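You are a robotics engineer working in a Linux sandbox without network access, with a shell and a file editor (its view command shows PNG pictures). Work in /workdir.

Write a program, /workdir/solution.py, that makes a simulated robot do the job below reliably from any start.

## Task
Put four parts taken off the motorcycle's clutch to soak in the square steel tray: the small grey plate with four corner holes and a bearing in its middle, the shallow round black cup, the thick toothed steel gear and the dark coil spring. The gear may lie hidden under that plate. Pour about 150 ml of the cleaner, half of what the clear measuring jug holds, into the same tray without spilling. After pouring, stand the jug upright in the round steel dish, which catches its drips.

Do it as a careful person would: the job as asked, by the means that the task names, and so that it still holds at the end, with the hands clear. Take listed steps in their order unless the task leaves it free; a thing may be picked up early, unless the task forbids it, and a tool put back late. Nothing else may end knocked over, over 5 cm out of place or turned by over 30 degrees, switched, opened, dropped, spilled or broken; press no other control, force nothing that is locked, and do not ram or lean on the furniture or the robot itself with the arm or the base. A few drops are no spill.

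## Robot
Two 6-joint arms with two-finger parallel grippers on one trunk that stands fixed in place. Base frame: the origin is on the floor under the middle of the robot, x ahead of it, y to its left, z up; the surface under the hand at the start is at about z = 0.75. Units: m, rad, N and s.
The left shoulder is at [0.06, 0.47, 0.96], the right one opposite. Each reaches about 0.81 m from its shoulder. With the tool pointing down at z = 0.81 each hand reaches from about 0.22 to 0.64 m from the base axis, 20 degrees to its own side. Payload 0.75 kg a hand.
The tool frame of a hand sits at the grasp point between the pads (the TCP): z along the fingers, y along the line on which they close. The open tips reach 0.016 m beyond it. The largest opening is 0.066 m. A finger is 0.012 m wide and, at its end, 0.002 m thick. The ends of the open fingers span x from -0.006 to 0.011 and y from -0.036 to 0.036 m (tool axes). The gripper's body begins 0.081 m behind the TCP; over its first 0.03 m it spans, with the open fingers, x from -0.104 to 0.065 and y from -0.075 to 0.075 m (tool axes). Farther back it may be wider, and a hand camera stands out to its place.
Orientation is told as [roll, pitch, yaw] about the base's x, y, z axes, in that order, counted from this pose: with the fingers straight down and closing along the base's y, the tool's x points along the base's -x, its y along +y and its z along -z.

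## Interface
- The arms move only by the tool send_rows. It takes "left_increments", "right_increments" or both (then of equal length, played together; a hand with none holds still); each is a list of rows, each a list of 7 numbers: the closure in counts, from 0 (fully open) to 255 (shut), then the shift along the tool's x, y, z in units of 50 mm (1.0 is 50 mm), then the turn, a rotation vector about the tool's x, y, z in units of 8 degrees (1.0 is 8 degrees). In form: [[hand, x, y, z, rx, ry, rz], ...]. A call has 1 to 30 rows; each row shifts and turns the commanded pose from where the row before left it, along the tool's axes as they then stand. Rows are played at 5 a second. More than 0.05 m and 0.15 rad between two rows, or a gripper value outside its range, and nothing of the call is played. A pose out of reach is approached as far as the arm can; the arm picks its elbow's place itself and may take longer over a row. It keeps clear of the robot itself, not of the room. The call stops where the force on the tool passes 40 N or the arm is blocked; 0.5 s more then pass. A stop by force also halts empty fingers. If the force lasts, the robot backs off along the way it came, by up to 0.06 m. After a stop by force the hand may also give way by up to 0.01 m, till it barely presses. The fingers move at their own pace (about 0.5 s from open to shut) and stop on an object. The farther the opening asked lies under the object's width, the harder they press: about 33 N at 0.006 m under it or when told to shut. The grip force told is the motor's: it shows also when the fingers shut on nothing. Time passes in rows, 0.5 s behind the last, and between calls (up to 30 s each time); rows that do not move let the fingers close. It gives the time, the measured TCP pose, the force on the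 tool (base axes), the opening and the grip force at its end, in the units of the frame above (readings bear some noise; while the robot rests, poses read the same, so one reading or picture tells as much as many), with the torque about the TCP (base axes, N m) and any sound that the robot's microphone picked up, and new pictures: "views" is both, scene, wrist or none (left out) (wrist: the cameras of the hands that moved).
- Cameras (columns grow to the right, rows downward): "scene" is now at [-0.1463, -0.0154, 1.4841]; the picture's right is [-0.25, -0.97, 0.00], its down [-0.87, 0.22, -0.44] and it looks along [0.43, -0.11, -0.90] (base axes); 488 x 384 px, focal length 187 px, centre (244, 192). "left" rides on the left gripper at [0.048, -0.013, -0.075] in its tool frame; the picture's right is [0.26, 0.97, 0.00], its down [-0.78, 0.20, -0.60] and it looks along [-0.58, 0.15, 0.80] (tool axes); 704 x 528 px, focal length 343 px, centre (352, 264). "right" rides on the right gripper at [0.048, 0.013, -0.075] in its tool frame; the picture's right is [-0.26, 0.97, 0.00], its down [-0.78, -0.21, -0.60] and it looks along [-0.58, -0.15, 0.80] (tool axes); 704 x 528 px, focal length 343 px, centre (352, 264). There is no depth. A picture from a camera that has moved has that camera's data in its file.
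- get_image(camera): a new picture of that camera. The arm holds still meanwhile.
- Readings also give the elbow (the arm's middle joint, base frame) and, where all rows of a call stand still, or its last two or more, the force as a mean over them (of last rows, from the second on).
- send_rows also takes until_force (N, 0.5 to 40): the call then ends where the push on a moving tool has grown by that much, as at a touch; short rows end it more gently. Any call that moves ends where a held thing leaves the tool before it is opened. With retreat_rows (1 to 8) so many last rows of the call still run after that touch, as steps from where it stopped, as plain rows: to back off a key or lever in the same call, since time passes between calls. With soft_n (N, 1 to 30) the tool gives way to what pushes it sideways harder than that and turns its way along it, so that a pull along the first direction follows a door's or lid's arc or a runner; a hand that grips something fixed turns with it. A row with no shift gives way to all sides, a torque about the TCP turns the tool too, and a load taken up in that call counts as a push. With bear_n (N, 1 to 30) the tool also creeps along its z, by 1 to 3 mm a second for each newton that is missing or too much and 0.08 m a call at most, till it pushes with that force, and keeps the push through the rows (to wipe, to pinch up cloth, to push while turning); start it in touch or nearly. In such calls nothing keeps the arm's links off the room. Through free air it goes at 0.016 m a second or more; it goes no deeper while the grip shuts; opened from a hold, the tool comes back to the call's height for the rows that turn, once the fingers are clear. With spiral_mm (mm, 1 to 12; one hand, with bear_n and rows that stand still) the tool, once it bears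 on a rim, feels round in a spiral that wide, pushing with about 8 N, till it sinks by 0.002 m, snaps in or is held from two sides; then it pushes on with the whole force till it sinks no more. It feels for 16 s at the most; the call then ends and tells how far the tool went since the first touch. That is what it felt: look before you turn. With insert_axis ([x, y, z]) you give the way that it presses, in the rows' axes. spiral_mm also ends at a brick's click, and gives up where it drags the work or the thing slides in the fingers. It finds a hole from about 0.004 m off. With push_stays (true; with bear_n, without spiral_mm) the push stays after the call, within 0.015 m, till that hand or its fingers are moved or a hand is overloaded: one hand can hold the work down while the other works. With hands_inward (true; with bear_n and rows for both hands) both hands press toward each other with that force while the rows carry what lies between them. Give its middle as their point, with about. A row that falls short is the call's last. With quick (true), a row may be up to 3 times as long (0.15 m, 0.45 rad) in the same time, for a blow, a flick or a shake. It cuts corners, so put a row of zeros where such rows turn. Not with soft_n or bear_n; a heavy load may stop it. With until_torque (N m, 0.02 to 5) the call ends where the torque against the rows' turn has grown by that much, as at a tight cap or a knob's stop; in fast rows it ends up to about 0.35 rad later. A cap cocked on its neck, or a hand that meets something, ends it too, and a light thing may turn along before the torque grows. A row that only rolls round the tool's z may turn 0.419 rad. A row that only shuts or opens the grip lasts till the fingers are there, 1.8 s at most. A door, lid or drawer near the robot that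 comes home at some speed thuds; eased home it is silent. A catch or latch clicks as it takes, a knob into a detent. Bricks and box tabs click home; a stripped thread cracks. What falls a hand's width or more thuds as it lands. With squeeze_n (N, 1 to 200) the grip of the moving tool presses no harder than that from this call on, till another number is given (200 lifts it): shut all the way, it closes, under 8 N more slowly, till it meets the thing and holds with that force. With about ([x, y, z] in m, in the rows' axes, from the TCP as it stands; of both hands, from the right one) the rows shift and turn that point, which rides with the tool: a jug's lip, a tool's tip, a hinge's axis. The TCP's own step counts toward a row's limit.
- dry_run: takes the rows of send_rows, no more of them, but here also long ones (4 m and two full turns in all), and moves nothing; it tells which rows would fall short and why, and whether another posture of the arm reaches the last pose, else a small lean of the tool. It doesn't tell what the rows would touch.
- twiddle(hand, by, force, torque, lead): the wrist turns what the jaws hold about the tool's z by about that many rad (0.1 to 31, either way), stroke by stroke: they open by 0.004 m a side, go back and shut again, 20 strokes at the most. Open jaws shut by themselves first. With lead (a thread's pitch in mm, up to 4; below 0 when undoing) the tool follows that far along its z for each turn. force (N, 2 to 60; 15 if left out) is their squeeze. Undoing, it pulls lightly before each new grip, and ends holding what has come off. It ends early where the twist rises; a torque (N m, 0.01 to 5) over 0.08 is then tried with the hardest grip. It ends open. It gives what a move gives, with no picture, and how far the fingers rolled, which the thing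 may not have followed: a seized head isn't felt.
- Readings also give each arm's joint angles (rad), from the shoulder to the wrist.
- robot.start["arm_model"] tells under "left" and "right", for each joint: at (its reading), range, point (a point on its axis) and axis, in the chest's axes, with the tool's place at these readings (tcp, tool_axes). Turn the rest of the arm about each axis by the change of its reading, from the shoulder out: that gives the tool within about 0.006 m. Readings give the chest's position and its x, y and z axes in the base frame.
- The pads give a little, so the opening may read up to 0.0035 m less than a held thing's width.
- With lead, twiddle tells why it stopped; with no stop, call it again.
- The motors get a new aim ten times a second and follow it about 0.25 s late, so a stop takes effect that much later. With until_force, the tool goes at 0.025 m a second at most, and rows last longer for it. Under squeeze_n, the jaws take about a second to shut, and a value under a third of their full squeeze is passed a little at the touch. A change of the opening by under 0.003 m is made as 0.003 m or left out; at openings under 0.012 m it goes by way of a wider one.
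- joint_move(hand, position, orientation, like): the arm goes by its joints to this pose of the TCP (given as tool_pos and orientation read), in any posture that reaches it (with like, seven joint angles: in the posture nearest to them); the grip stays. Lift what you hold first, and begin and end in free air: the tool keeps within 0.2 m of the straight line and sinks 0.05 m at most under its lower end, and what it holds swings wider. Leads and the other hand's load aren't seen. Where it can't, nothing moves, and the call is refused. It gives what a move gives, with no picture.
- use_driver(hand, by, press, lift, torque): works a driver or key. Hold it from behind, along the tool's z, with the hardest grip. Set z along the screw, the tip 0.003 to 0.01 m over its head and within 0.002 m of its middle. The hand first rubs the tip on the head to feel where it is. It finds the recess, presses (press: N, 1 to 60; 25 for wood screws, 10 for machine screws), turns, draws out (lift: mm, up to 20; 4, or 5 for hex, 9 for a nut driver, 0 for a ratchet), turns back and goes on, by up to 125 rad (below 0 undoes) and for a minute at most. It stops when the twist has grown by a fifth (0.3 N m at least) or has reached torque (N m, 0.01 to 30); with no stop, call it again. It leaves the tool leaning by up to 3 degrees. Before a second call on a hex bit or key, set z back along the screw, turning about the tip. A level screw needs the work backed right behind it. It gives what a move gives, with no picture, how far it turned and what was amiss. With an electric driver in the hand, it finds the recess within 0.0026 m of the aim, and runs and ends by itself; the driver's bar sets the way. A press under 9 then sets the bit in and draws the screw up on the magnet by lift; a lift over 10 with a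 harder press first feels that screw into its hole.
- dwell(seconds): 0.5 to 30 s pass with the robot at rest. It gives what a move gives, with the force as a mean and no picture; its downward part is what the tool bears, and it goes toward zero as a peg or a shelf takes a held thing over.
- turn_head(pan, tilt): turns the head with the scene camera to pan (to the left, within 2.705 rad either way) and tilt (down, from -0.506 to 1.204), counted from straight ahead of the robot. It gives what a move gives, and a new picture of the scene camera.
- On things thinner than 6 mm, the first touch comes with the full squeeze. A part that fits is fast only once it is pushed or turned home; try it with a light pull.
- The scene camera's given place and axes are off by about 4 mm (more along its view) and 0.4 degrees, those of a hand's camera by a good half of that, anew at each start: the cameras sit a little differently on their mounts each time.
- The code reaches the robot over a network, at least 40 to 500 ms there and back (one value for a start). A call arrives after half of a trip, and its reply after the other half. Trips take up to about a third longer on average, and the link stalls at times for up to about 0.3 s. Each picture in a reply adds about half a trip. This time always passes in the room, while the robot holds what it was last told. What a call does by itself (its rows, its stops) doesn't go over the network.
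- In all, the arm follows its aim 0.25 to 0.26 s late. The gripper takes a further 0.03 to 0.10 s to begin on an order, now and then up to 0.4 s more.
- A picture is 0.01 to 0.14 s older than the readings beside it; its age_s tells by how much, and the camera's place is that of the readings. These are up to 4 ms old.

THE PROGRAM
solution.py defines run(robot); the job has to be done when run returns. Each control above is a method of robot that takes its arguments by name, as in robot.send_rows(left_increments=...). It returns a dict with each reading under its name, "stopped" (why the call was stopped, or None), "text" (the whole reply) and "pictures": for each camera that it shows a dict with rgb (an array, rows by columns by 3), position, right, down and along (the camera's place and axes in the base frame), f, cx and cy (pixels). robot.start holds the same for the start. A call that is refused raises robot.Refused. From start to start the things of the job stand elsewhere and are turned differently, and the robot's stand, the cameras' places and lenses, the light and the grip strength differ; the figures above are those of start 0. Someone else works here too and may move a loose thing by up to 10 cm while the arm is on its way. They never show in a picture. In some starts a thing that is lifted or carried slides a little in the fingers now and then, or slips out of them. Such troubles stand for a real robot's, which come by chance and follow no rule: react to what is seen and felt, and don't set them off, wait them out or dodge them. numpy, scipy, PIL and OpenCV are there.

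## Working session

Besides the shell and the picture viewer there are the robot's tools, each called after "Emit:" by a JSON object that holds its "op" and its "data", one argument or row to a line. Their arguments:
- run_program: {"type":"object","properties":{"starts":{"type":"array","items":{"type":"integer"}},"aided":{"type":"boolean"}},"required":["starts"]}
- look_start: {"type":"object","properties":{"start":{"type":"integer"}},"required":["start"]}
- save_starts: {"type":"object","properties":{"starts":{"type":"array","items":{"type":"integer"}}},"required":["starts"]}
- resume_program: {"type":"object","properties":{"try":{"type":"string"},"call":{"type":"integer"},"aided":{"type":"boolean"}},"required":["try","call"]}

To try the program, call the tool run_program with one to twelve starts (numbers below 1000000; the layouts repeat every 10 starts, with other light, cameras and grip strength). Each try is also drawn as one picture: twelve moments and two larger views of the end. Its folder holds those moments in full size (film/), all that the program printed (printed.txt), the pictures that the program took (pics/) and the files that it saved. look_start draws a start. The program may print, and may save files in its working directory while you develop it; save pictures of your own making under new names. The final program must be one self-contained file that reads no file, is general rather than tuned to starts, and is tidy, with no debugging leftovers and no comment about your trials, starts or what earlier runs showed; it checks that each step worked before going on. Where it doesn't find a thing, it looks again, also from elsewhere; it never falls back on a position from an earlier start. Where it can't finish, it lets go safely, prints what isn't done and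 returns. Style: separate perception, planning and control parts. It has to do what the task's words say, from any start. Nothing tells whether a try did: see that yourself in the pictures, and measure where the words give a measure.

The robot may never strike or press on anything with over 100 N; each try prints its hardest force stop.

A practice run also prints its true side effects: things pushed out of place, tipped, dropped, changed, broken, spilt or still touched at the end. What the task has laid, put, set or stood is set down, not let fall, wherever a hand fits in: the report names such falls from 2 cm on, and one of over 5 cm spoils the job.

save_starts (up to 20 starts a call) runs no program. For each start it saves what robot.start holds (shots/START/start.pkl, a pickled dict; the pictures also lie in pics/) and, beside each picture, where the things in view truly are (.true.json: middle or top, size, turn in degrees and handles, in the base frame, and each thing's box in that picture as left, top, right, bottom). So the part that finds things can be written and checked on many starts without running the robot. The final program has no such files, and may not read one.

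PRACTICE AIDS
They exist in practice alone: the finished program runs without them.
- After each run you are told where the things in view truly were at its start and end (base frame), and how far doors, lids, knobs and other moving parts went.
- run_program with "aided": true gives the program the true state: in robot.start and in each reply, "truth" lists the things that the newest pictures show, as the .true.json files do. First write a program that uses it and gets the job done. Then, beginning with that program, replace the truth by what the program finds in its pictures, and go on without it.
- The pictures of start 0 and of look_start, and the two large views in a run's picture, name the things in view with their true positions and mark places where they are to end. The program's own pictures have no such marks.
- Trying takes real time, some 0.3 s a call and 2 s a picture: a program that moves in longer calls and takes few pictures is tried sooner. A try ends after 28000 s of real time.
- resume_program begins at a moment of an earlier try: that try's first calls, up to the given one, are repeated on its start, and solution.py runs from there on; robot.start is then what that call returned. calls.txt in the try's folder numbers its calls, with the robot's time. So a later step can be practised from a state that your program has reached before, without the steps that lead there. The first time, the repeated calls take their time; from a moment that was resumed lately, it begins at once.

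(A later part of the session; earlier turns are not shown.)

View /workdir/out/a.png

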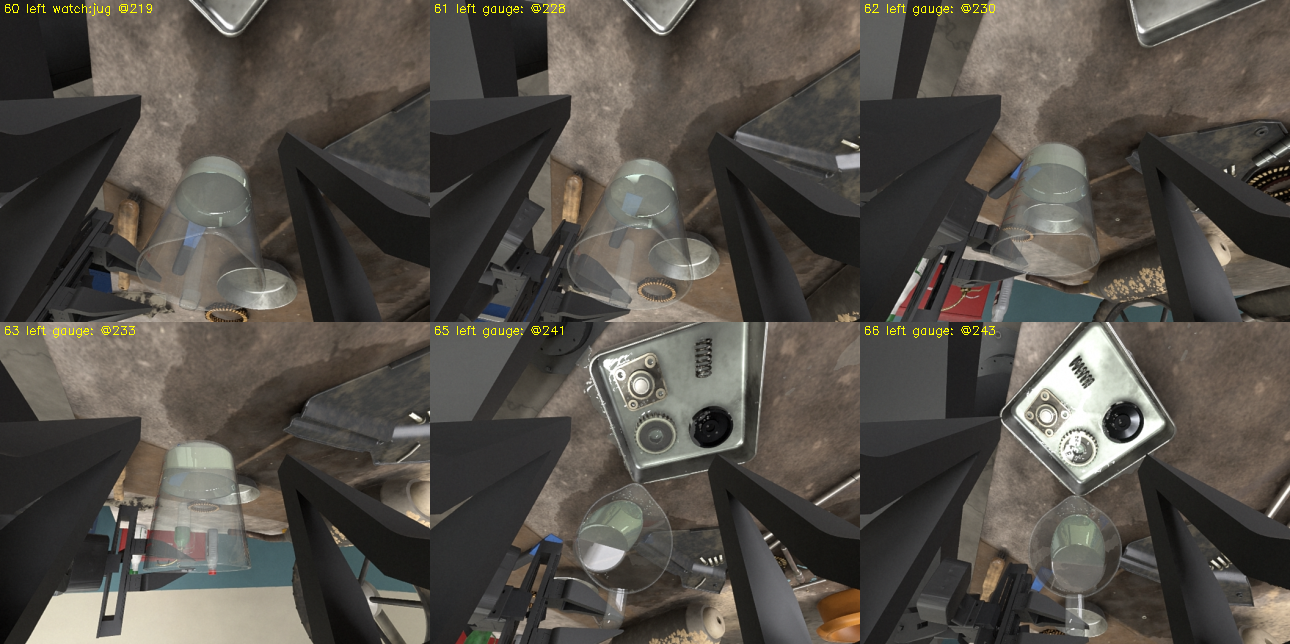

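```bash
cd /workdir; wc -l dev/src/*; cat dev/src/00_head.py dev/src/50_plan.py
```

```text
  125 dev/src/00_head.py
  123 dev/src/10_kin.py
  176 dev/src/20_view.py
  287 dev/src/30_find.py
  196 dev/src/40_world.py
  330 dev/src/50_plan.py
  191 dev/src/60_arm.py
  510 dev/src/70_job.py
 1938 total
"""Put four clutch parts into the steel tray, pour 150 ml of cleaner over them, stand the jug in the dish.

The file has five parts: geometry, kinematics, perception, planning and control. Lengths are in
metres and angles in radians, in the robot's base frame unless a name says otherwise.
"""
import copy
import itertools
from dataclasses import dataclass, replace

import cv2
import numpy as np
from scipy.spatial import cKDTree
from scipy.spatial.transform import Rotation

# ======================================================================================
# Geometry: frames, and the dimensions of the robot and of the things of the job
# ======================================================================================

UP = np.array([0.0, 0.0, 1.0])
FLOOR = 0.75                    # the surface that the things lie on
CLUTTER_TOP = 0.795             # tools and parts that lie about stay below this
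DECK_FRONT, DECK_TOP = 0.18, 0.835
WORK_AREA = (0.19, 0.78, -0.48, 0.46)   # x from, x to, y from, y to


def turn(axis, angle):
    """Rotation matrices about x (0), y (1) or z (2) for any array of angles."""
    angle = np.asarray(angle, float)
    i, j = (axis + 1) % 3, (axis + 2) % 3
    matrix = np.zeros(angle.shape + (3, 3))
    matrix[..., axis, axis] = 1
    matrix[..., i, i] = matrix[..., j, j] = np.cos(angle)
    matrix[..., j, i] = np.sin(angle)
    matrix[..., i, j] = -np.sin(angle)
    return matrix


def rotation(vector):
    return Rotation.from_rotvec(vector).as_matrix()


def rotation_vector(matrix):
    return Rotation.from_matrix(matrix).as_rotvec()


def transposed(matrix):
    return np.swapaxes(matrix, -1, -2)


def apply(matrix, vector):
    return np.einsum('...ij,...j->...i', matrix, vector)


def norm(vector):
    return np.linalg.norm(vector, axis=-1)


def unit(vector):
    return vector / np.maximum(norm(vector), 1e-9)[..., None]


def wrap(angle):
    return (angle + np.pi) % (2 * np.pi) - np.pi


def bearing(vector):
    return np.arctan2(vector[..., 1], vector[..., 0])


def along(heading):
    """Level unit vectors that point in these headings."""
    return np.stack([np.cos(heading), np.sin(heading), np.zeros_like(heading)], -1)


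def at_height(point, z):
    return np.array([point[0], point[1], z])


def combinations(*ranges):
    """One flat array for each range, running through all their combinations."""
    return [grid.ravel() for grid in np.meshgrid(*ranges, indexing='ij')]


@dataclass
class Pose:
    """A frame, or an array of frames: origin and axes (as columns)."""
    point: np.ndarray
    axes: np.ndarray

    def __matmul__(self, other):
        return Pose(self.point + apply(self.axes, other.point), self.axes @ other.axes)

    def __getitem__(self, index):
        return Pose(self.point[index], self.axes[index])

    def inverse(self):
        return Pose(-apply(transposed(self.axes), self.point), transposed(self.axes))

    def shifted(self, shift):
        return Pose(self.point + shift, self.axes)

    def backed_off(self, distance):
        return self.shifted(-np.asarray(distance)[..., None] * self.axes[..., 2])

    def carry(self, points):
        """Points given in this frame, in the outer frame."""
        return self.point[..., None, :] + points @ transposed(self.axes)

    def towards(self, other, fractions):
        """Frames on the straight way to another one."""
        fractions = np.asarray(fractions)[:, None]
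        spin = rotation_vector(self.axes.T @ other.axes)
        return Pose(self.point + fractions * (other.point - self.point), self.axes @ rotation(fractions * spin))

    def heading(self):
        return bearing(self.axes[..., 0])

    def tilt(self):
        return np.arccos(np.clip(self.axes[..., 2, 2], -1, 1))


def standing(point, heading=0.0):
    return Pose(np.asarray(point, float), turn(2, heading))



# ======================================================================================
# Planning: taking, carrying and setting down
# ======================================================================================

CARRY_HEIGHT = {'part': 0.804, 'jug': 0.815}    # of a carried thing's foot
TRAY_FLOOR = DISH_FLOOR = FLOOR + 0.0035
JUG_MASS = 0.43                                 # kg, filled


def rings(*radii_and_heights):
    return np.concatenate([circle(radius, z, 16)[:, :3] for radius, z in radii_and_heights])


HULLS = {
    'tray': rounded_square(0.085, 0.014, 0.04, 16)[:, :3],
    'dish': rings((0.078, 0.031)),
    'jug': np.r_[rings((0.05, 0), (0.054, 0.07), (0.06, 0.145)), [(0.071, 0, 0.145), (-0.1, 0, 0.03), (-0.1, 0, 0.13)]],
    'plate': rounded_square(0.027, 0.009, 0, 8)[:, :3],
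    'cup': rings((0.028, 0)),
    'gear': rings((0.029, 0)),
    'spring': np.array([(x, y, z) for x in (-0.017, 0, 0.017) for y, z in ((-0.009, 0.009), (0, 0), (0.009, 0.009))]),
}


@dataclass(frozen=True)
class Load:
    """A thing in a hand: its pose in the tool frame, its width, and the opening that frees it."""
    name: str
    seat: Pose
    width: float
    opening: float
    by_handle: bool = False

    def stand_off(self, tool):
        """From where the hand comes to the thing, and to where it leaves it."""
        return tool.backed_off(0.055) if self.by_handle else tool.shifted(0.045 * UP)

    def outlook(self, tool):
        """Where the hand stops on its way to the thing, with the thing in front of its camera."""
        return self.stand_off(tool) if self.by_handle else tool.backed_off(0.035).shifted(0.02 * UP)

    def tool_for(self, pose):
        return pose @ self.seat.inverse()

    def ease(self, limb, joints):
        """How far postures are from the limits of the arm's reach and strength; bad below 0."""
        moment = limb.moment(joints, JUG_MASS * (self.name == 'jug'), self.seat.carry(0.045 * UP[None])[0])
        return np.fmin(comfort(joints), SHOULDER_STRENGTH - moment)

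    def room(self, world, limb, joints, ground=-1.0):
        """The least distance of the opened hand, its arm and the load from other things, for each posture."""
        hull = (limb.tool(joints) @ self.seat).carry(HULLS[self.name])
        return np.minimum(world.clearance(limb, joints, self.opening, ground, (self.name,)),
                          world.distance(hull, -1.0, (self.name,)).min(-1))


@dataclass(frozen=True)
class Plan:
    """A way to do a step. Its merit is 1 at best, and it is unsafe below 0."""
    merit: float
    tool: Pose = None
    load: Load = None
    path: np.ndarray = None
    bend: int = 1


NO_PLAN = Plan(-np.inf)


def best_of(plans, enough=np.inf):
    best = NO_PLAN
    for plan in plans:
        best = plan if plan.merit > best.merit else best
        if best.merit >= enough:
            break
    return best


def merit_of(room, ample_room, ease):
    return np.minimum(np.minimum(room / ample_room, (ease + 0.02) / 0.17), 1)


def trust_in(world, limb, postures):
    """A factor on a merit that falls from 1 as the arm dips to where unseen things may stand."""
    return 1 / (1 + 80 * max(0, -world.headroom(limb, postures).min()))


@dataclass(frozen=True)
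class Grip:
    """A way to pinch a part: its width there, the finger tips' height on it, and the hand's headings on it."""
    width: float
    height: float
    headings: np.ndarray
    cost: float = 0.0


ALL_ROUND = np.radians(np.arange(0, 360, 5))
GRIPS = {
    'plate': [Grip(0.033, 0.0055, ALL_ROUND), Grip(0.0536, 0.001, np.radians([0, 90, 180, 270]), 0.6)],
    'cup': [Grip(0.055, 0.003, ALL_ROUND)],
    'gear': [Grip(0.057, 0.003, ALL_ROUND)],
    'spring': [Grip(0.018, 0.003, np.radians([-8, 0, 8, 172, 180, 188])), Grip(0.034, 0.003, np.radians([90, 270]), 0.5)],
}
PAD = np.array([0.005, 0.0, 0.009])     # the spot of the pads that pinches, in the tool frame
FINGER_END = np.array([(-0.005, 0.0, 0.016), (0.011, 0.0, 0.016)])


def pinches(world, limb, name, grip, clutter, tried):
    """The best way to take a part with a given grip, from above, avoiding headings that have failed."""
    part = world.things[name]
    opening = min(FULL_OPENING, grip.width + 0.018)
    heading, lean = combinations(part.heading() + grip.headings, np.arange(0.1, 0.9, 0.04))
    axes = tool_axes(heading, lean)
    point = part.point - apply(axes, PAD)
    point[:, 2] = part.point[2] + grip.height - (FINGER_END @ transposed(axes))[..., 2].min(-1)
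    tools = Pose(point, axes)
    joints = limb.solve(tools, 1)
    ease = np.minimum(comfort(joints), comfort(limb.solve(tools.shifted(0.06 * UP), 1)))
    keep = np.flatnonzero(ease > -0.02)
    if not len(keep):
        return NO_PLAN
    landing = np.array([(x, side * (opening / 2 + y), 0) for x in np.linspace(-0.014, 0.008, 12)
                        for y in np.linspace(0.002, 0.014, 7) for side in (-1, 1)])
    busy = clutter(standing(part.point, heading[keep]).carry(landing)).mean(-1)
    room = world.clearance(limb, joints[keep], opening, -1.0, (name,))
    merit = merit_of(room + 0.003, 0.009, ease[keep] + 0.07) - grip.cost - 0.8 * busy - 0.7 * lean[keep] ** 2
    for failed in tried:
        merit -= 0.3 * np.exp(-(wrap(heading[keep] - failed) / 0.25) ** 2)
    tool = tools[keep[np.argmax(merit)]]
    return Plan(merit.max(), tool, Load(name, tool.inverse() @ part, grip.width, opening))


def plan_pick(world, limb, name, clutter, tried):
    return best_of(pinches(world, limb, name, grip, clutter, tried) for grip in GRIPS[name])


def plan_place(world, limb, load):
    """Where to set a part down in the tray: level if possible, with room for the hand and for the other parts."""
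    tray, tries = world.things['tray'], 4000
    draw = np.random.default_rng(0).uniform
    spots = np.c_[np.sign(draw(-1, 1, (tries, 2))) * (0.048 - 0.048 * draw(0, 1, (tries, 2)) ** 3), np.zeros(tries)]
    swing, tip = draw(-2.2, 2.2, tries), np.maximum(0, draw(-0.15, 0.3, tries))
    lean = np.arccos(-load.seat.axes[2, 2])
    axes = tool_axes(bearing(tray.point - limb.base.point) + swing, lean - tip)
    underside = np.r_[load.seat.carry(HULLS[load.name]), FINGER_END] @ transposed(axes)
    point = tray.carry(spots) - apply(axes, load.seat.point)
    point[:, 2] = TRAY_FLOOR + 0.0005 - underside[..., 2].min(-1)
    tools = Pose(point, axes)
    joints = limb.solve(tools, 1)
    ease = np.minimum(comfort(joints), comfort(limb.solve(tools.shifted(0.06 * UP), 1)))
    keep = np.flatnonzero(ease > 0)
    if not len(keep):
        return NO_PLAN
    cornered = np.minimum(np.abs(spots[keep, :2]), 0.04).sum(-1) / 0.08
    merit = merit_of(load.room(world, limb, joints[keep]), 0.011, ease[keep])
    best = np.argmax(merit + 1.2 * cornered - 0.8 * tip[keep] - 0.04 * np.abs(swing[keep]))
    return Plan(merit[best], tools[keep[best]], load)


def plan_carry(world, limb, joints, load, goal, enough=0.7, rises=(0, 0.04, 0.12),
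               asides=(0, 0.05, -0.05, 0.11, -0.11, 0.18, -0.18)):
    """A low path that takes a load, as upright as it is, from one hovering pose to another, round what stands between."""
    start = limb.tool(joints) @ load.seat
    swing = wrap(goal.heading() - start.heading())
    leaning = Pose(goal.point, turn(2, -swing) @ goal.axes)
    shares = np.linspace(0, 1, 7)[1:]
    sideways = np.cross(UP, along(bearing(goal.point - start.point)))
    detours = [aside * sideways + rise * UP for rise in rises for aside in asides]

    def attempt(swing, detour):
        poses = start.towards(leaning, shares)
        poses = Pose(poses.point + np.minimum(1, 2 * np.sin(np.pi * shares))[:, None] * detour, turn(2, swing * shares) @ poses.axes)
        path = tool_line(limb, joints, *(load.tool_for(poses[i]) for i in range(len(shares))))
        if path is None:
            return NO_PLAN
        merit = merit_of(load.room(world, limb, path[::3], CLUTTER_TOP - 0.015).min(), 0.01, load.ease(limb, path).min())
        directness = 1 - 0.6 * norm(detour) - 2 * detour[2] - 0.02 * abs(swing)
        return Plan(merit * directness * trust_in(world, limb, path[::3]), path=path)

    swings = [swing] + [swing - 2 * np.pi * np.sign(swing)] * bool(abs(swing) > 2)
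    return best_of((attempt(swing, detour) for detour in detours for swing in swings), enough)


# ======================================================================================
# Planning: the jug
# ======================================================================================

LIP = np.array([0.0705, 0.0, 0.145])
SPOUT_REACH = 0.066             # from the jug's axis to where the liquid runs over
HANDLE_THICKNESS, HANDLE_OPENING = 0.008, 0.03
JUG_HEADINGS = ALL_ROUND[::2]
TURNING_LIFT = 0.003            # just enough to take the jug's weight off the floor
STEEPEST_POUR = np.radians(80)


def tipped(upright, tilts):
    """Poses of the jug as it tips from an upright pose, with its lip sinking straight down."""
    tilts = np.asarray(tilts, float)
    height = np.maximum(FLOOR + 0.1, upright.point[2] + LIP[2] * np.cos(tilts) - 0.02 * np.sin(tilts))
    axes = upright.axes @ turn(1, tilts)
    return Pose(at_height(upright.carry(LIP[None])[0], 0) + height[..., None] * UP - apply(axes, LIP), axes)


def plan_pour(world, limb, joints, load):
    """The way to the side of the tray from which the hand can best tip the jug."""
    middle = at_height(world.things['tray'].point, CARRY_HEIGHT['jug'] + 0.005)
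    outward = along(bearing(middle - limb.base.point))
    options = []
    for heading, nearer in itertools.product(JUG_HEADINGS, (0, 0.03)):
        upright = standing(middle - nearer * outward - (LIP[0] + 0.025) * along(heading), heading)
        tipping = limb.solve(load.tool_for(tipped(upright, np.linspace(0, STEEPEST_POUR, 12))), bend_of(joints))
        ease = load.ease(limb, tipping).min()
        if ease > 0 and np.abs(tipping[:, 4]).min() > 0.4 and np.abs(np.diff(tipping, axis=0)).max() < 0.5:
            merit = merit_of(load.room(world, limb, tipping).min(), 0.022, ease)
            options.append((merit * trust_in(world, limb, tipping) * (1 - 5 * nearer), upright))
    return best_arrival(world, limb, joints, load, options)


def plan_set_jug(world, limb, joints, load, foot, worths=1.0):
    """The way to above a spot, with the heading at which the hand can best stand the jug there and leave."""
    options = []
    for heading, worth in np.broadcast(JUG_HEADINGS, worths):
        above, down = standing(at_height(foot, CARRY_HEIGHT['jug']), heading), load.tool_for(standing(foot, heading))
        stages = np.array([limb.solve(tool, bend_of(joints)) for tool in (
            load.tool_for(above), down, load.stand_off(down), load.stand_off(down).shifted(0.05 * UP))])
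        ease = load.ease(limb, stages).min()
        if ease > 0 and np.abs(np.diff(stages, axis=0)).max() < 1:
            room = world.clearance(limb, stages, load.opening, CLUTTER_TOP - 0.015, ('jug',)).min()
            room = min(room, world.distance(standing(foot, heading).carry(HULLS['jug'][-2:]), -1.0, ('jug', 'dish')).min())
            options.append((worth * merit_of(room, 0.015, ease) * trust_in(world, limb, stages) ** 0.3, above))
    return best_arrival(world, limb, joints, load, options)


def plan_stand(world, limb, joints, load):
    return plan_set_jug(world, limb, joints, load, at_height(world.things['dish'].point, DISH_FLOOR))


def best_arrival(world, limb, joints, load, options):
    """Of several goals, each with its merit, the best one that a load can be carried to."""
    now = (limb.tool(joints) @ load.seat).heading()
    options = [(merit * (1 - 0.05 * abs(wrap(goal.heading() - now))), goal) for merit, goal in options if merit > 0]
    best = NO_PLAN
    for merit, goal in sorted(options, key=lambda option: -option[0])[:12]:
        if merit > 1.1 * best.merit:
            carry = plan_carry(world, limb, joints, load, goal, enough=0.8 * merit)
            if carry.merit > 0:
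                best = best_of([best, Plan(min(merit, 1.2 * carry.merit), load.tool_for(goal), load, carry.path)])
    return best


def plan_jug_grip(world, limb, steps, pitches=(0.13, 0.0, 0.26), enough=0.6):
    """The grip that serves best for the given steps: from the side, with one finger hooked under the handle's upper arm."""
    jug = world.things['jug']

    def hold(side, spin, pitch):
        axes = tool_axes(side * np.pi / 2, np.pi / 2 - pitch, side * spin * np.pi / 2)
        return Pose(HANDLE_TOP - 0.003 * axes[:, 0], axes)

    def attempt(pitch, bend, spin, side):
        tool = jug @ hold(side, spin, pitch)
        load = Load('jug', hold(side, spin, 0.0).inverse(), HANDLE_THICKNESS, HANDLE_OPENING, by_handle=True)
        before = load.stand_off(tool)
        start = limb.solve(before.shifted(0.04 * UP), bend)
        reach = tool_line(limb, start, before, tool) if comfort(start) > 0 else None
        lift = None if reach is None else tool_line(limb, reach[-1], tool.shifted((CARRY_HEIGHT['jug'] - jug.point[2]) * UP))
        if lift is None:
            return NO_PLAN
        room = world.clearance(limb, reach[::3], load.opening, CLUTTER_TOP - 0.015, ('jug',)).min()
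        merit = merit_of(room, 0.015, load.ease(limb, np.r_[reach, lift]).min()) * trust_in(world, limb, reach[::3]) ** 0.3
        joints = lift[-1]
        for step in steps:
            plan = step(world, limb, joints, load) if merit > 0 else NO_PLAN
            if plan.merit <= 0:
                return NO_PLAN
            merit, joints = min(merit, plan.merit), plan.path[-1]
        return Plan(merit * (1 - pitch ** 2 * 3 - 0.1 * (bend < 0) - 0.1 * (spin < 0)), tool, load, bend=bend)

    return best_of(itertools.starmap(attempt, itertools.product(pitches, (1, -1), (1, -1), (1, -1))), enough)


def handle_merits(world, limb, foot, step):
    """For each heading of the jug at a spot: how well a hand could take it there, give or take a little, and do a step."""
    headings = JUG_HEADINGS[::2]
    merits = np.maximum(0, [plan_jug_grip(world.imagined(jug=standing(foot, heading)), limb, (step,), (0.13,), 0.5).merit
                            for heading in headings])
    return np.interp(JUG_HEADINGS, headings, merits * (1 + np.roll(merits, 1) + np.roll(merits, -1)) / 3, period=2 * np.pi)


def plan_rim_turn(world, limb, joints, load, heading):
    goal = standing(world.things['jug'].point + TURNING_LIFT * UP, heading)
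    return plan_carry(world, limb, joints, load, goal, rises=(0,), asides=(0,))


def plan_rim_grip(world, limb, heading):
    """The grip on the jug's wall, from above, with which the hand can turn the jug to a heading."""
    jug = world.things['jug']

    def attempt(lean, flip, place):
        wall = Pose(np.array([0.0567, 0, 0.131]), turn(1, JUG_FLARE) @ tool_axes(np.pi / 2, lean, flip))
        load = Load('jug', (standing(np.zeros(3), place) @ wall).inverse(), 0.002, 0.032)
        ends = [load.tool_for(pose) for pose in (jug, standing(jug.point, heading))]
        stages = np.array([limb.solve(tool, 1) for tool in ends + [load.stand_off(tool) for tool in ends]])
        if comfort(stages).min() < 0.05:
            return NO_PLAN
        return Plan(plan_rim_turn(world, limb, stages[0], load, heading).merit * (1 - 0.4 * abs(lean)), ends[0], load)

    places = np.radians([90, -90, 120, -120, 60, -60, 145, -145])
    return best_of(itertools.starmap(attempt, itertools.product((0, 0.3, -0.3), (0, np.pi), places)), enough=0.9)


def slid(seat, now):
    """Whether a load sits otherwise in the hand, by more than the cameras' error."""
    change = seat.inverse() @ now
    return norm(rotation_vector(change.axes)[:2]) > 0.05 or norm(change.carry(LIP[None])[0] - LIP) > 0.015


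def retained(tilt):
    """The millilitres that stay in the jug at a tilt."""
    z = np.linspace(JUG_FLOOR, LIP[2], 300)
    radius = JUG_RADIUS + JUG_FLARE * z
    crest = LIP[2] * np.cos(tilt) - SPOUT_REACH * np.sin(tilt)
    edge = np.clip((z * np.cos(tilt) - crest) / np.sin(tilt) / radius, -1, 1)
    return 1e6 * np.mean(radius ** 2 * (np.arccos(edge) - edge * np.sqrt(1 - edge ** 2))) * (z[-1] - z[0])


def tilt_retaining(millilitres):
    tilts = np.radians(np.arange(88, 20, -0.5))
    return np.interp(millilitres, [retained(tilt) for tilt in tilts], tilts)
```

```bash
cd /workdir; cat dev/src/70_job.py
```

```text
# ======================================================================================
# Control: the job
# ======================================================================================

PARTS = ('plate', 'cup', 'gear', 'spring')
TO_POUR = 150.0     # ml

# Postures, the same for both arms, whose pictures cover the work area from many sides.
SURVEY = np.array([
    [0.57, 0.0, 1.92, 0.06, 1.5, 0.09], [0.12, 0.43, 1.31, 0.76, 1.77, 0.75], [0.82, 0.26, 1.58, 0.72, 0.57, 2.21],
    [1.24, 0.8, 0.65, -0.27, 1.89, -0.45], [1.11, 0.57, 1.21, -0.73, 1.7, -1.86], [1.46, 0.35, 1.35, -0.88, 1.22, -2.79],
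    [1.26, 0.05, 1.79, -0.83, 0.71, -1.84]])
SWINGS = (0.0, -0.1, 0.1)       # by which the first and later overviews are turned aside
FAINT = 0.6                     # the share of a thing's least fit that earns a closer look


@dataclass(frozen=True)
class Sight:
    """How to look at a thing: what has to be in the picture, and from how far and how steeply."""
    subject: np.ndarray
    distances: tuple
    elevations: tuple


SIGHTS = {
    **{name: Sight(rings((0.055, 0.01)), (0.15, 0.36), (0.75, 1.6)) for name in PARTS},
    'tray': Sight(rings((0.11, 0.04)), (0.2, 0.5), (0.6, 1.6)),
    'dish': Sight(rings((0.09, 0.03)), (0.2, 0.5), (0.5, 1.6)),
    'jug': Sight(rings((0.06, 0), (0.075, 0.145)), (0.2, 0.45), (0.25, 0.75)),
}
JUG_FROM_ABOVE = Sight(rings((0.085, 0.145)), (0.15, 0.35), (0.85, 1.6))


class Lookout:
    """Keeps the picture of the world up to date, with the cameras of the free hands."""

    def __init__(self, world, arms):
        self.world, self.arms = world, arms

    def free_arms(self):
        return [arm for arm in self.arms if arm.load is None]

    @property
    def holder(self):
        return next((arm for arm in self.arms if arm.load), None)

    def look_from(self, arm, posture):
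        """A picture from a posture, while what the other hand holds is kept still."""
        if self.holder:
            self.holder.rest()
        arm.travel(posture)
        return arm.look()

    def overview(self, swing=0.0):
        """Pictures of the whole work area, with the arms swung aside by an angle."""
        views = []
        for arm in self.free_arms():
            arm.set_grip(FULL_OPENING)
            views += [self.look_from(arm, posture) for posture in SURVEY + [swing, 0, 0, 0, 0, 0]]
            arm.park()
        return views

    def survey(self):
        """Calibrate the arms and note where all things seem to be."""
        views = []
        for swing in SWINGS:
            views += self.overview(swing)
            if np.median(calibrate([arm.camera for arm in self.arms], views, 0.09)) > 50:
                break
        for name in ('tray', 'dish', 'jug', 'plate', 'cup', 'spring'):
            self.search(name, views, WORK_AREA, FAINT)
        plate = self.world.things.get('plate')
        if plate is not None and plate.point[2] > FLOOR + 0.011:
            self.world.things['gear'] = standing(plate.point - 0.015 * UP)
        else:
            self.search('gear', views, WORK_AREA, FAINT)

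    def leads(self, name, views, area, share):
        """The poses at which a thing shows, best first, leaving out what is known to be something else."""
        feet = (FLOOR + 0.002, FLOOR + 0.017) if name in ('plate', 'cup', 'gear') else (FLOOR,)
        return [pose for pose, _ in sightings(name, views, area, feet, share)
                if name not in PARTS or self.world.distance(pose.point + 0.007 * UP, -1.0, (name,)) > 0.002]

    def search(self, name, views, area, share=1.0):
        """Note where a thing shows best. Tells whether it does."""
        leads = self.leads(name, views, area, share) if views else []
        if leads:
            self.world.put(name, leads[0])
        return bool(leads)

    def close_views(self, name, sight, count, seed=0):
        """Pictures of a thing from several sides, taken one by one by the nearest free hand."""
        pose = self.world.things[name]
        arm = min(self.free_arms(), key=lambda free: norm(pose.point - free.limb.base.point))
        for other in self.free_arms():
            if other is not arm:
                other.park()
        arm.set_grip(FULL_OPENING)
        for posture in viewpoints(self.world, arm.camera, pose.carry(sight.subject), count, sight.distances, sight.elevations, seed):
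            yield self.look_from(arm, posture)

    def locate(self, name):
        """Find a thing from close by: where it was last seen, or else where an overview hints at it. Gives the pictures of it."""
        leads = last_seen = [self.world.things[name]] if name in self.world.things else []
        for seed, swing in enumerate(SWINGS):
            if seed:
                leads = self.leads(name, self.overview(swing), WORK_AREA, FAINT)[:3] + last_seen
            for lead in leads:
                views = self.confirm(name, lead, seed)
                if views:
                    return views
        if name in PARTS:
            self.world.things.pop(name, None)
        raise Stuck(f'the {name} is not to be seen')

    def confirm(self, name, lead, seed):
        """Close pictures that show a thing about a lead, with the thing in their middle; or None."""
        self.world.put(name, lead)
        for _ in range(2):
            aim = self.world.things[name].point
            views = list(self.close_views(name, SIGHTS[name], 3, seed))
            if name == 'jug':
                views += self.close_views(name, JUG_FROM_ABOVE, 2, seed)
            if not self.search(name, views, around(aim, 0.13)):
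                break
            if norm(self.world.things[name].point - aim) < 0.025:
                return views
        return None

    def note_neighbours(self, name, views):
        """Bring up to date the parts that lie open to view beside a part."""
        things = self.world.things
        for other in PARTS:
            if other != name and other in things and norm(things[other].point - things[name].point) < 0.08:
                if self.world.distance(things[other].point + 0.022 * UP, -1.0, (other,)) > 0.002:
                    self.search(other, views, around(things[other].point, 0.025))

    def unmoved(self, name, views):
        """The pose at which the pictures show a thing, half hidden as it may be, if it is still where it was."""
        last = self.world.things[name]
        pose, fit = refit(name, views, last) if views else (last, 0.0)
        return pose if fit > 0.8 * APPEARANCE[name].least_fit and norm(pose.point - last.point) < 0.01 else None

    def watch(self, name, worker):
        """Whether a thing is still where it was, as the other hand sees it."""
        watcher, = (arm for arm in self.arms if arm is not worker)
        sight, pose = SIGHTS[name], self.world.things[name]
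        views = []
        for posture in viewpoints(self.world, watcher.camera, pose.carry(sight.subject), 2, sight.distances, sight.elevations):
            views.append(self.look_from(watcher, posture))
            if self.unmoved(name, views):
                break
        watcher.park()
        return self.unmoved(name, views) is not None

    def gauge(self, holder, seed=0):
        """See how the jug sits in the hand. Gives the millilitres in it, if they can be read."""
        for more, least_fit in enumerate((0.21, 0.18, 0.15)):
            views, hands = [], []
            for view in self.close_views('jug', SIGHTS['jug'], 3, 3 * seed + more):
                views.append(view)
                hands.append(holder.tool)
            for view, hand in zip(views, hands):
                view.pose = holder.tool @ hand.inverse() @ view.pose    # as if the hand had not crept meanwhile
            pose, fit = refit_jug(views, holder.tool @ holder.load.seat) if views else (None, 0.0)
            if fit > least_fit:
                holder.load = replace(holder.load, seat=holder.tool.inverse() @ pose)
                self.world.things['jug'] = pose
                return jug_contents(views, pose) if pose.tilt() < 0.2 else None
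        raise Stuck('the jug is not to be seen in the hand')

    def measure(self, holder):
        """The millilitres in the held jug, read from new sides till two readings agree."""
        readings = []
        for seed in range(5):
            readings += filter(None, [self.gauge(holder, seed)])
            pairs = [pair for pair in itertools.combinations(readings, 2) if np.ptp(pair) < 7]
            if pairs:
                return np.mean(pairs)
        if not readings:
            raise Stuck('the level in the jug cannot be read')
        return np.median(readings)


class Job:
    """The steps of the job. Each can be begun again after a mishap, and goes on from what it then finds."""

    def __init__(self, robot):
        self.robot, self.world = robot, World()
        self.arms = [Arm(robot, side, self.world) for side in SHOULDER]
        self.lookout = Lookout(self.world, self.arms)
        self.origin = None          # from where the thing in the hand was taken
        self.failed_headings = {name: [] for name in PARTS}
        self.full_readings = []     # ml in the jug before anything is poured
        self.pouring_begun = False

    @property
    def holder(self):
        return self.lookout.holder

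    def prepare(self):
        for arm in self.arms:
            arm.jump(PARKED[1])
        self.lookout.survey()

    # ---- taking and setting down

    def take(self, arm, plan):
        """Come up to a thing, see that it is still there, and close the fingers on it."""
        load, name = plan.load, plan.load.name
        before = load.outlook(plan.tool)
        arm.set_grip(FULL_OPENING if name in PARTS else load.opening)
        arm.travel(arm.limb.solve(before.shifted(0.04 * load.by_handle * UP + 0.01 * UP), plan.bend))
        arm.settle(arm.glide(before))
        if name in PARTS:
            seen = self.lookout.unmoved(name, [arm.look()])
        else:
            seen = self.lookout.watch(name, arm) and self.world.things[name]
        if not seen:
            raise Stuck(f'the {name} has been moved')
        shift = seen.point - self.world.things[name].point
        tool = plan.tool.shifted(shift)
        self.world.things[name] = self.origin = self.world.things[name].shifted(shift)
        arm.set_grip(load.opening)
        approach = tool.towards(load.stand_off(tool), [0.9, 0.5])
        arm.glide(approach[0], approach[1], pace=SLOW)
        there = arm.glide(tool, pace=SLOW, touching=True)
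        if norm(arm.tool.point - tool.point) < 0.008:
            arm.settle(there, 0.0016, tries=3)
            arm.set_grip(0)
            if -0.007 < arm.width - load.width < 0.005 and (arm.width > 0.002 or load.width < 0.004):
                return arm.hold(load)
        self.let_go(arm, load)
        if name in PARTS:
            self.failed_headings[name].append(bearing(tool.axes[:, 2]))
        raise Stuck(f'the fingers missed the {name}')

    def lift(self, arm, height):
        """Raise the load straight up, to a height of its foot."""
        goal = arm.tool.shifted((height - self.world.things[arm.load.name].point[2]) * UP)
        arm.settle(arm.glide(goal, pace=SLOW * 2), 0.004)

    def set_down(self, arm, tool):
        """Lower the load till the hand is at a pose, open the fingers and leave."""
        arm.settle(arm.glide(tool.shifted(0.02 * UP)), 0.002)
        arm.glide(tool, pace=SLOW, touching=True)
        self.let_go(arm, arm.load)

    def let_go(self, arm, load):
        here = arm.tool
        clear = load.stand_off(here)
        arm.hold(None)
        arm.set_grip(load.opening)
        arm.glide(here, clear, clear.shifted((0.05 if load.by_handle else 0.015) * UP), pace=SLOW * 2, touching=True)

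    # ---- the parts

    def soak(self, name):
        if self.holder is None:
            if 'tray' not in self.world.things:
                self.lookout.locate('tray')
            views = self.lookout.locate(name)
            if self.world.in_tray(name):
                return
            self.lookout.note_neighbours(name, views)
            self.take(*self.choose_pick(name, views))
        self.place_part(self.holder)
        self.lookout.locate(name)
        if not self.world.in_tray(name):
            raise Stuck(f'the {name} is not in the tray')

    def parts_in_tray(self):
        views = self.lookout.locate('tray')
        return [name for name in PARTS if name in self.world.things and self.world.in_tray(name) and self.lookout.unmoved(name, views)]

    def choose_pick(self, name, views):
        """The hand for a part, and its plan: the nearer hand, unless it cannot take the part or put it in the tray."""
        part = self.world.things[name]
        clutter = clutter_map(views, part)
        for arm in sorted(self.arms, key=lambda arm: norm(self.world.things['tray'].point + part.point - 2 * arm.limb.base.point)):
            self.park_free_arms(but=arm)
            plan = plan_pick(self.world, arm.limb, name, clutter, self.failed_headings[name])
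            if plan.load and plan_place(self.world, arm.limb, plan.load).merit > 0:
                return arm, plan
        raise Stuck(f'no hand can bring the {name} to the tray')

    def place_part(self, arm):
        self.lift(arm, CARRY_HEIGHT['part'])
        for _ in range(3):
            plan = plan_place(self.world, arm.limb, arm.load)
            if plan.merit <= 0:
                raise Stuck(f'no room for the {arm.load.name} in the tray')
            self.carry_over(arm, plan.tool @ arm.load.seat, CARRY_HEIGHT['part'])
            if self.lookout.watch('tray', arm):
                return self.set_down(arm, plan.tool)
            self.lookout.locate('tray')
            self.park_free_arms()
        raise Stuck('the tray does not stay in its place')

    def carry_over(self, arm, pose, height):
        """Bring the load to hover over a pose, with its lowest point at a height."""
        lowest = pose.carry(HULLS[arm.load.name])[:, 2].min()
        self.carry(arm, plan_carry(self.world, arm.limb, arm.joints, arm.load, pose.shifted((height - lowest) * UP)))

    def carry(self, arm, plan, pace=STEADY, touching=False):
        if plan.merit <= 0:
            raise Stuck(f'no free way for the {arm.load.name}')
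        arm.follow(plan.path, pace, touching)

    def park_free_arms(self, but=None):
        for arm in self.lookout.free_arms():
            if arm is not but:
                arm.park()

    # ---- the jug

    def take_jug(self, steps):
        """Lift the jug by its handle, after turning it if the handle is in no good place for the steps to come."""
        for name in ('tray', 'dish'):
            self.lookout.locate(name)
        for _ in range(3):
            views = self.lookout.locate('jug')
            self.note_full(jug_contents(views, self.world.things['jug']))
            self.park_free_arms()
            arm, plan = self.choose_jug_grip(steps)
            if plan.merit > 0.1:
                self.take(arm, plan)
                self.lift(arm, CARRY_HEIGHT['jug'])
                self.note_full(self.lookout.gauge(arm))
                return
            self.turn_jug(steps[0])
        raise Stuck('no grip on the handle serves')

    def choose_jug_grip(self, steps):
        """The hand for the jug, and its plan: one that can do all the steps, or else the first of them."""
        for count in range(len(steps), 0, -1):
            arm, plan = self.best_hand(lambda limb: plan_jug_grip(self.world, limb, steps[:count]))
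            if plan.merit > 0.1:
                break
        return arm, plan

    def best_hand(self, planner):
        return max(((arm, planner(arm.limb)) for arm in self.arms), key=lambda pair: pair[1].merit)

    def turn_jug(self, step):
        """Turn the jug by its rim, where it stands, till a hand can take its handle for a step."""
        jug = self.world.things['jug']
        merits = np.max([handle_merits(self.world, arm.limb, jug.point, step) for arm in self.arms], 0)
        merits *= 1 - 0.15 * np.abs(wrap(JUG_HEADINGS - jug.heading()))
        for best in np.argsort(-merits)[:min(6, np.count_nonzero(merits))]:
            arm, plan = self.best_hand(lambda limb: plan_rim_grip(self.world, limb, JUG_HEADINGS[best]))
            if plan.merit > 0:
                return self.turn_by_rim(arm, plan, JUG_HEADINGS[best])
        raise Stuck('the jug cannot be turned')

    def turn_by_rim(self, arm, plan, heading):
        self.take(arm, plan)
        try:
            self.carry(arm, plan_rim_turn(self.world, arm.limb, arm.joints, arm.load, heading), 2 * SLOW, touching=True)
            arm.glide(arm.load.tool_for(standing(self.origin.point, heading)), pace=SLOW, touching=True)
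        finally:
            self.let_go(arm, plan.load)

    def hand_over(self, arm, step):
        """Stand the jug where it was taken from, turned so that the other hand can take it for a step."""
        other, = self.lookout.free_arms()
        worths = 0.02 + handle_merits(self.world, other.limb, self.origin.point, step)
        self.carry(arm, plan_set_jug(self.world, arm.limb, arm.joints, arm.load, self.origin.point, worths))
        self.lookout.gauge(arm)
        self.lower_jug(arm, self.origin.point)

    def bring_jug(self, place, steps):
        """Carry the jug to the tray or the dish for the first of some steps. Gives the pose that it is to hover at."""
        if self.holder and not self.holder.load.by_handle:
            self.put_back()
        for _ in range(4):
            if self.holder is None:
                self.take_jug(steps)
            arm = self.holder
            self.park_free_arms()
            plan = steps[0](self.world, arm.limb, arm.joints, arm.load)
            if plan.merit <= 0:
                self.hand_over(arm, steps[0])
                continue
            self.carry(arm, plan)
            if self.lookout.watch(place, arm):
                return plan.tool @ plan.load.seat
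            arm.follow(plan.path[::-1], STEADY)
            self.lookout.locate(place)
            self.lookout.gauge(arm)
        raise Stuck(f'the jug cannot be brought to the {place}')

    def pour(self):
        """Pour in portions, reading the jug between them, till the amount is reached."""
        upright = self.bring_jug('tray', (plan_pour, plan_stand))
        arm, seat, tilt = self.holder, None, 0.0
        for _ in range(8):
            contents = self.lookout.measure(arm)
            self.note_full(contents)
            missing = TO_POUR - (np.median(self.full_readings) - contents)
            if missing < 10:
                return
            if seat is None or slid(seat, arm.load.seat):
                seat, tilt = arm.load.seat, tilt_retaining(contents - max(missing - 35, missing / 3))
            else:
                tilt += tilt_retaining(contents - missing) - tilt_retaining(contents)
            arm.load = replace(arm.load, seat=seat)
            self.pour_portion(arm, upright, tilt_retaining(contents) - 0.1, min(tilt, STEEPEST_POUR))
        raise Stuck('the amount was not reached')

    def note_full(self, contents):
        if contents is not None and not self.pouring_begun:
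            self.full_readings.append(contents)

    def pour_portion(self, arm, upright, dry_tilt, tilt):
        """See that the tray is there, tip the jug to just short of flowing, tip on slowly, let it run and right it."""
        if not self.lookout.watch('tray', arm):
            raise Stuck('the tray has been moved')
        self.pouring_begun = True
        try:
            self.tip(arm, upright, dry_tilt, STEADY)
            self.tip(arm, upright, tilt, SLOW)
            arm.wait(5)
        finally:
            if arm.load:
                self.tip(arm, upright, 0.0, STEADY)

    def tip(self, arm, upright, tilt, pace):
        poses = tipped(upright, np.linspace((arm.tool @ arm.load.seat).tilt(), tilt, 8))
        arm.glide(*(arm.load.tool_for(poses[i]) for i in range(1, 8)), pace=pace)

    def lower_jug(self, arm, foot):
        """Stand the hovering jug on a spot."""
        self.park_free_arms()
        heading = self.world.things['jug'].heading()
        arm.glide(arm.load.tool_for(standing(at_height(foot, CARRY_HEIGHT['jug'] - 0.01), heading)))
        self.set_down(arm, arm.load.tool_for(standing(foot - 0.002 * UP, heading)))

    def stand_jug(self):
        if self.holder is None and self.stands_in_dish():
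            return
        self.bring_jug('dish', (plan_stand,))
        self.lookout.gauge(self.holder)
        self.lower_jug(self.holder, at_height(self.world.things['dish'].point, DISH_FLOOR))
        if not self.stands_in_dish():
            raise Stuck('the jug does not stand in the dish')

    def stands_in_dish(self):
        views = self.lookout.locate('jug')
        jug, _ = refit_jug(views, self.world.things['jug'])
        if 'dish' not in self.world.things or not self.lookout.unmoved('dish', views):
            self.lookout.locate('dish')
        return norm((jug.point - self.world.things['dish'].point)[:2]) < 0.02 and jug.tilt() < 0.08

    # ---- mishaps

    def persist(self, step, *arguments, tries=5):
        """Do a step, beginning it again after each mishap. Tells whether it was done."""
        for _ in range(tries):
            try:
                step(*arguments)
                return True
            except (Stuck, Stopped, self.robot.Refused) as trouble:
                print(f'{step.__name__} {" ".join(arguments)}: {trouble}')
                self.safely(self.draw_back)
        self.safely(self.put_back)
        return False

    def safely(self, step):
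        try:
            return step()
        except (Stuck, Stopped, self.robot.Refused) as trouble:
            print(f'{step.__name__}: {trouble}')

    def draw_back(self):
        """Get the hands up, and the free ones out of the way."""
        if self.holder and self.holder.load.by_handle:
            self.lift(self.holder, CARRY_HEIGHT['jug'])
        for arm in self.lookout.free_arms():
            if self.world.headroom(arm.limb, arm.joints) < 0:
                arm.glide(arm.tool.shifted(0.04 * UP), touching=True)
            arm.park()

    def put_back(self):
        """Set down what is still held, where it was taken from."""
        arm = self.holder
        if arm and arm.load.by_handle:
            self.carry(arm, plan_set_jug(self.world, arm.limb, arm.joints, arm.load, self.origin.point))
            self.lower_jug(arm, self.origin.point)
        elif arm:
            self.carry_over(arm, self.origin, CARRY_HEIGHT['jug'])
            self.set_down(arm, arm.load.tool_for(self.origin))


def run(robot):
    job = Job(robot)
    if not job.persist(job.prepare, tries=2):
        print('Not done: everything; the arms could not look over the work area.')
        return
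    for name in PARTS:
        job.persist(job.soak, name)
    soaking = job.safely(job.parts_in_tray) or ()
    undone = [f'the {name} is not in the tray' for name in PARTS if name not in soaking and not job.persist(job.soak, name, tries=3)]
    if not job.persist(job.pour):
        undone.append('the cleaner is not poured')
    if not job.persist(job.stand_jug):
        undone.append('the jug is not in the dish')
    job.safely(job.park_free_arms)
    print('Not done: ' + '; '.join(undone) if undone else 'Done.')
```

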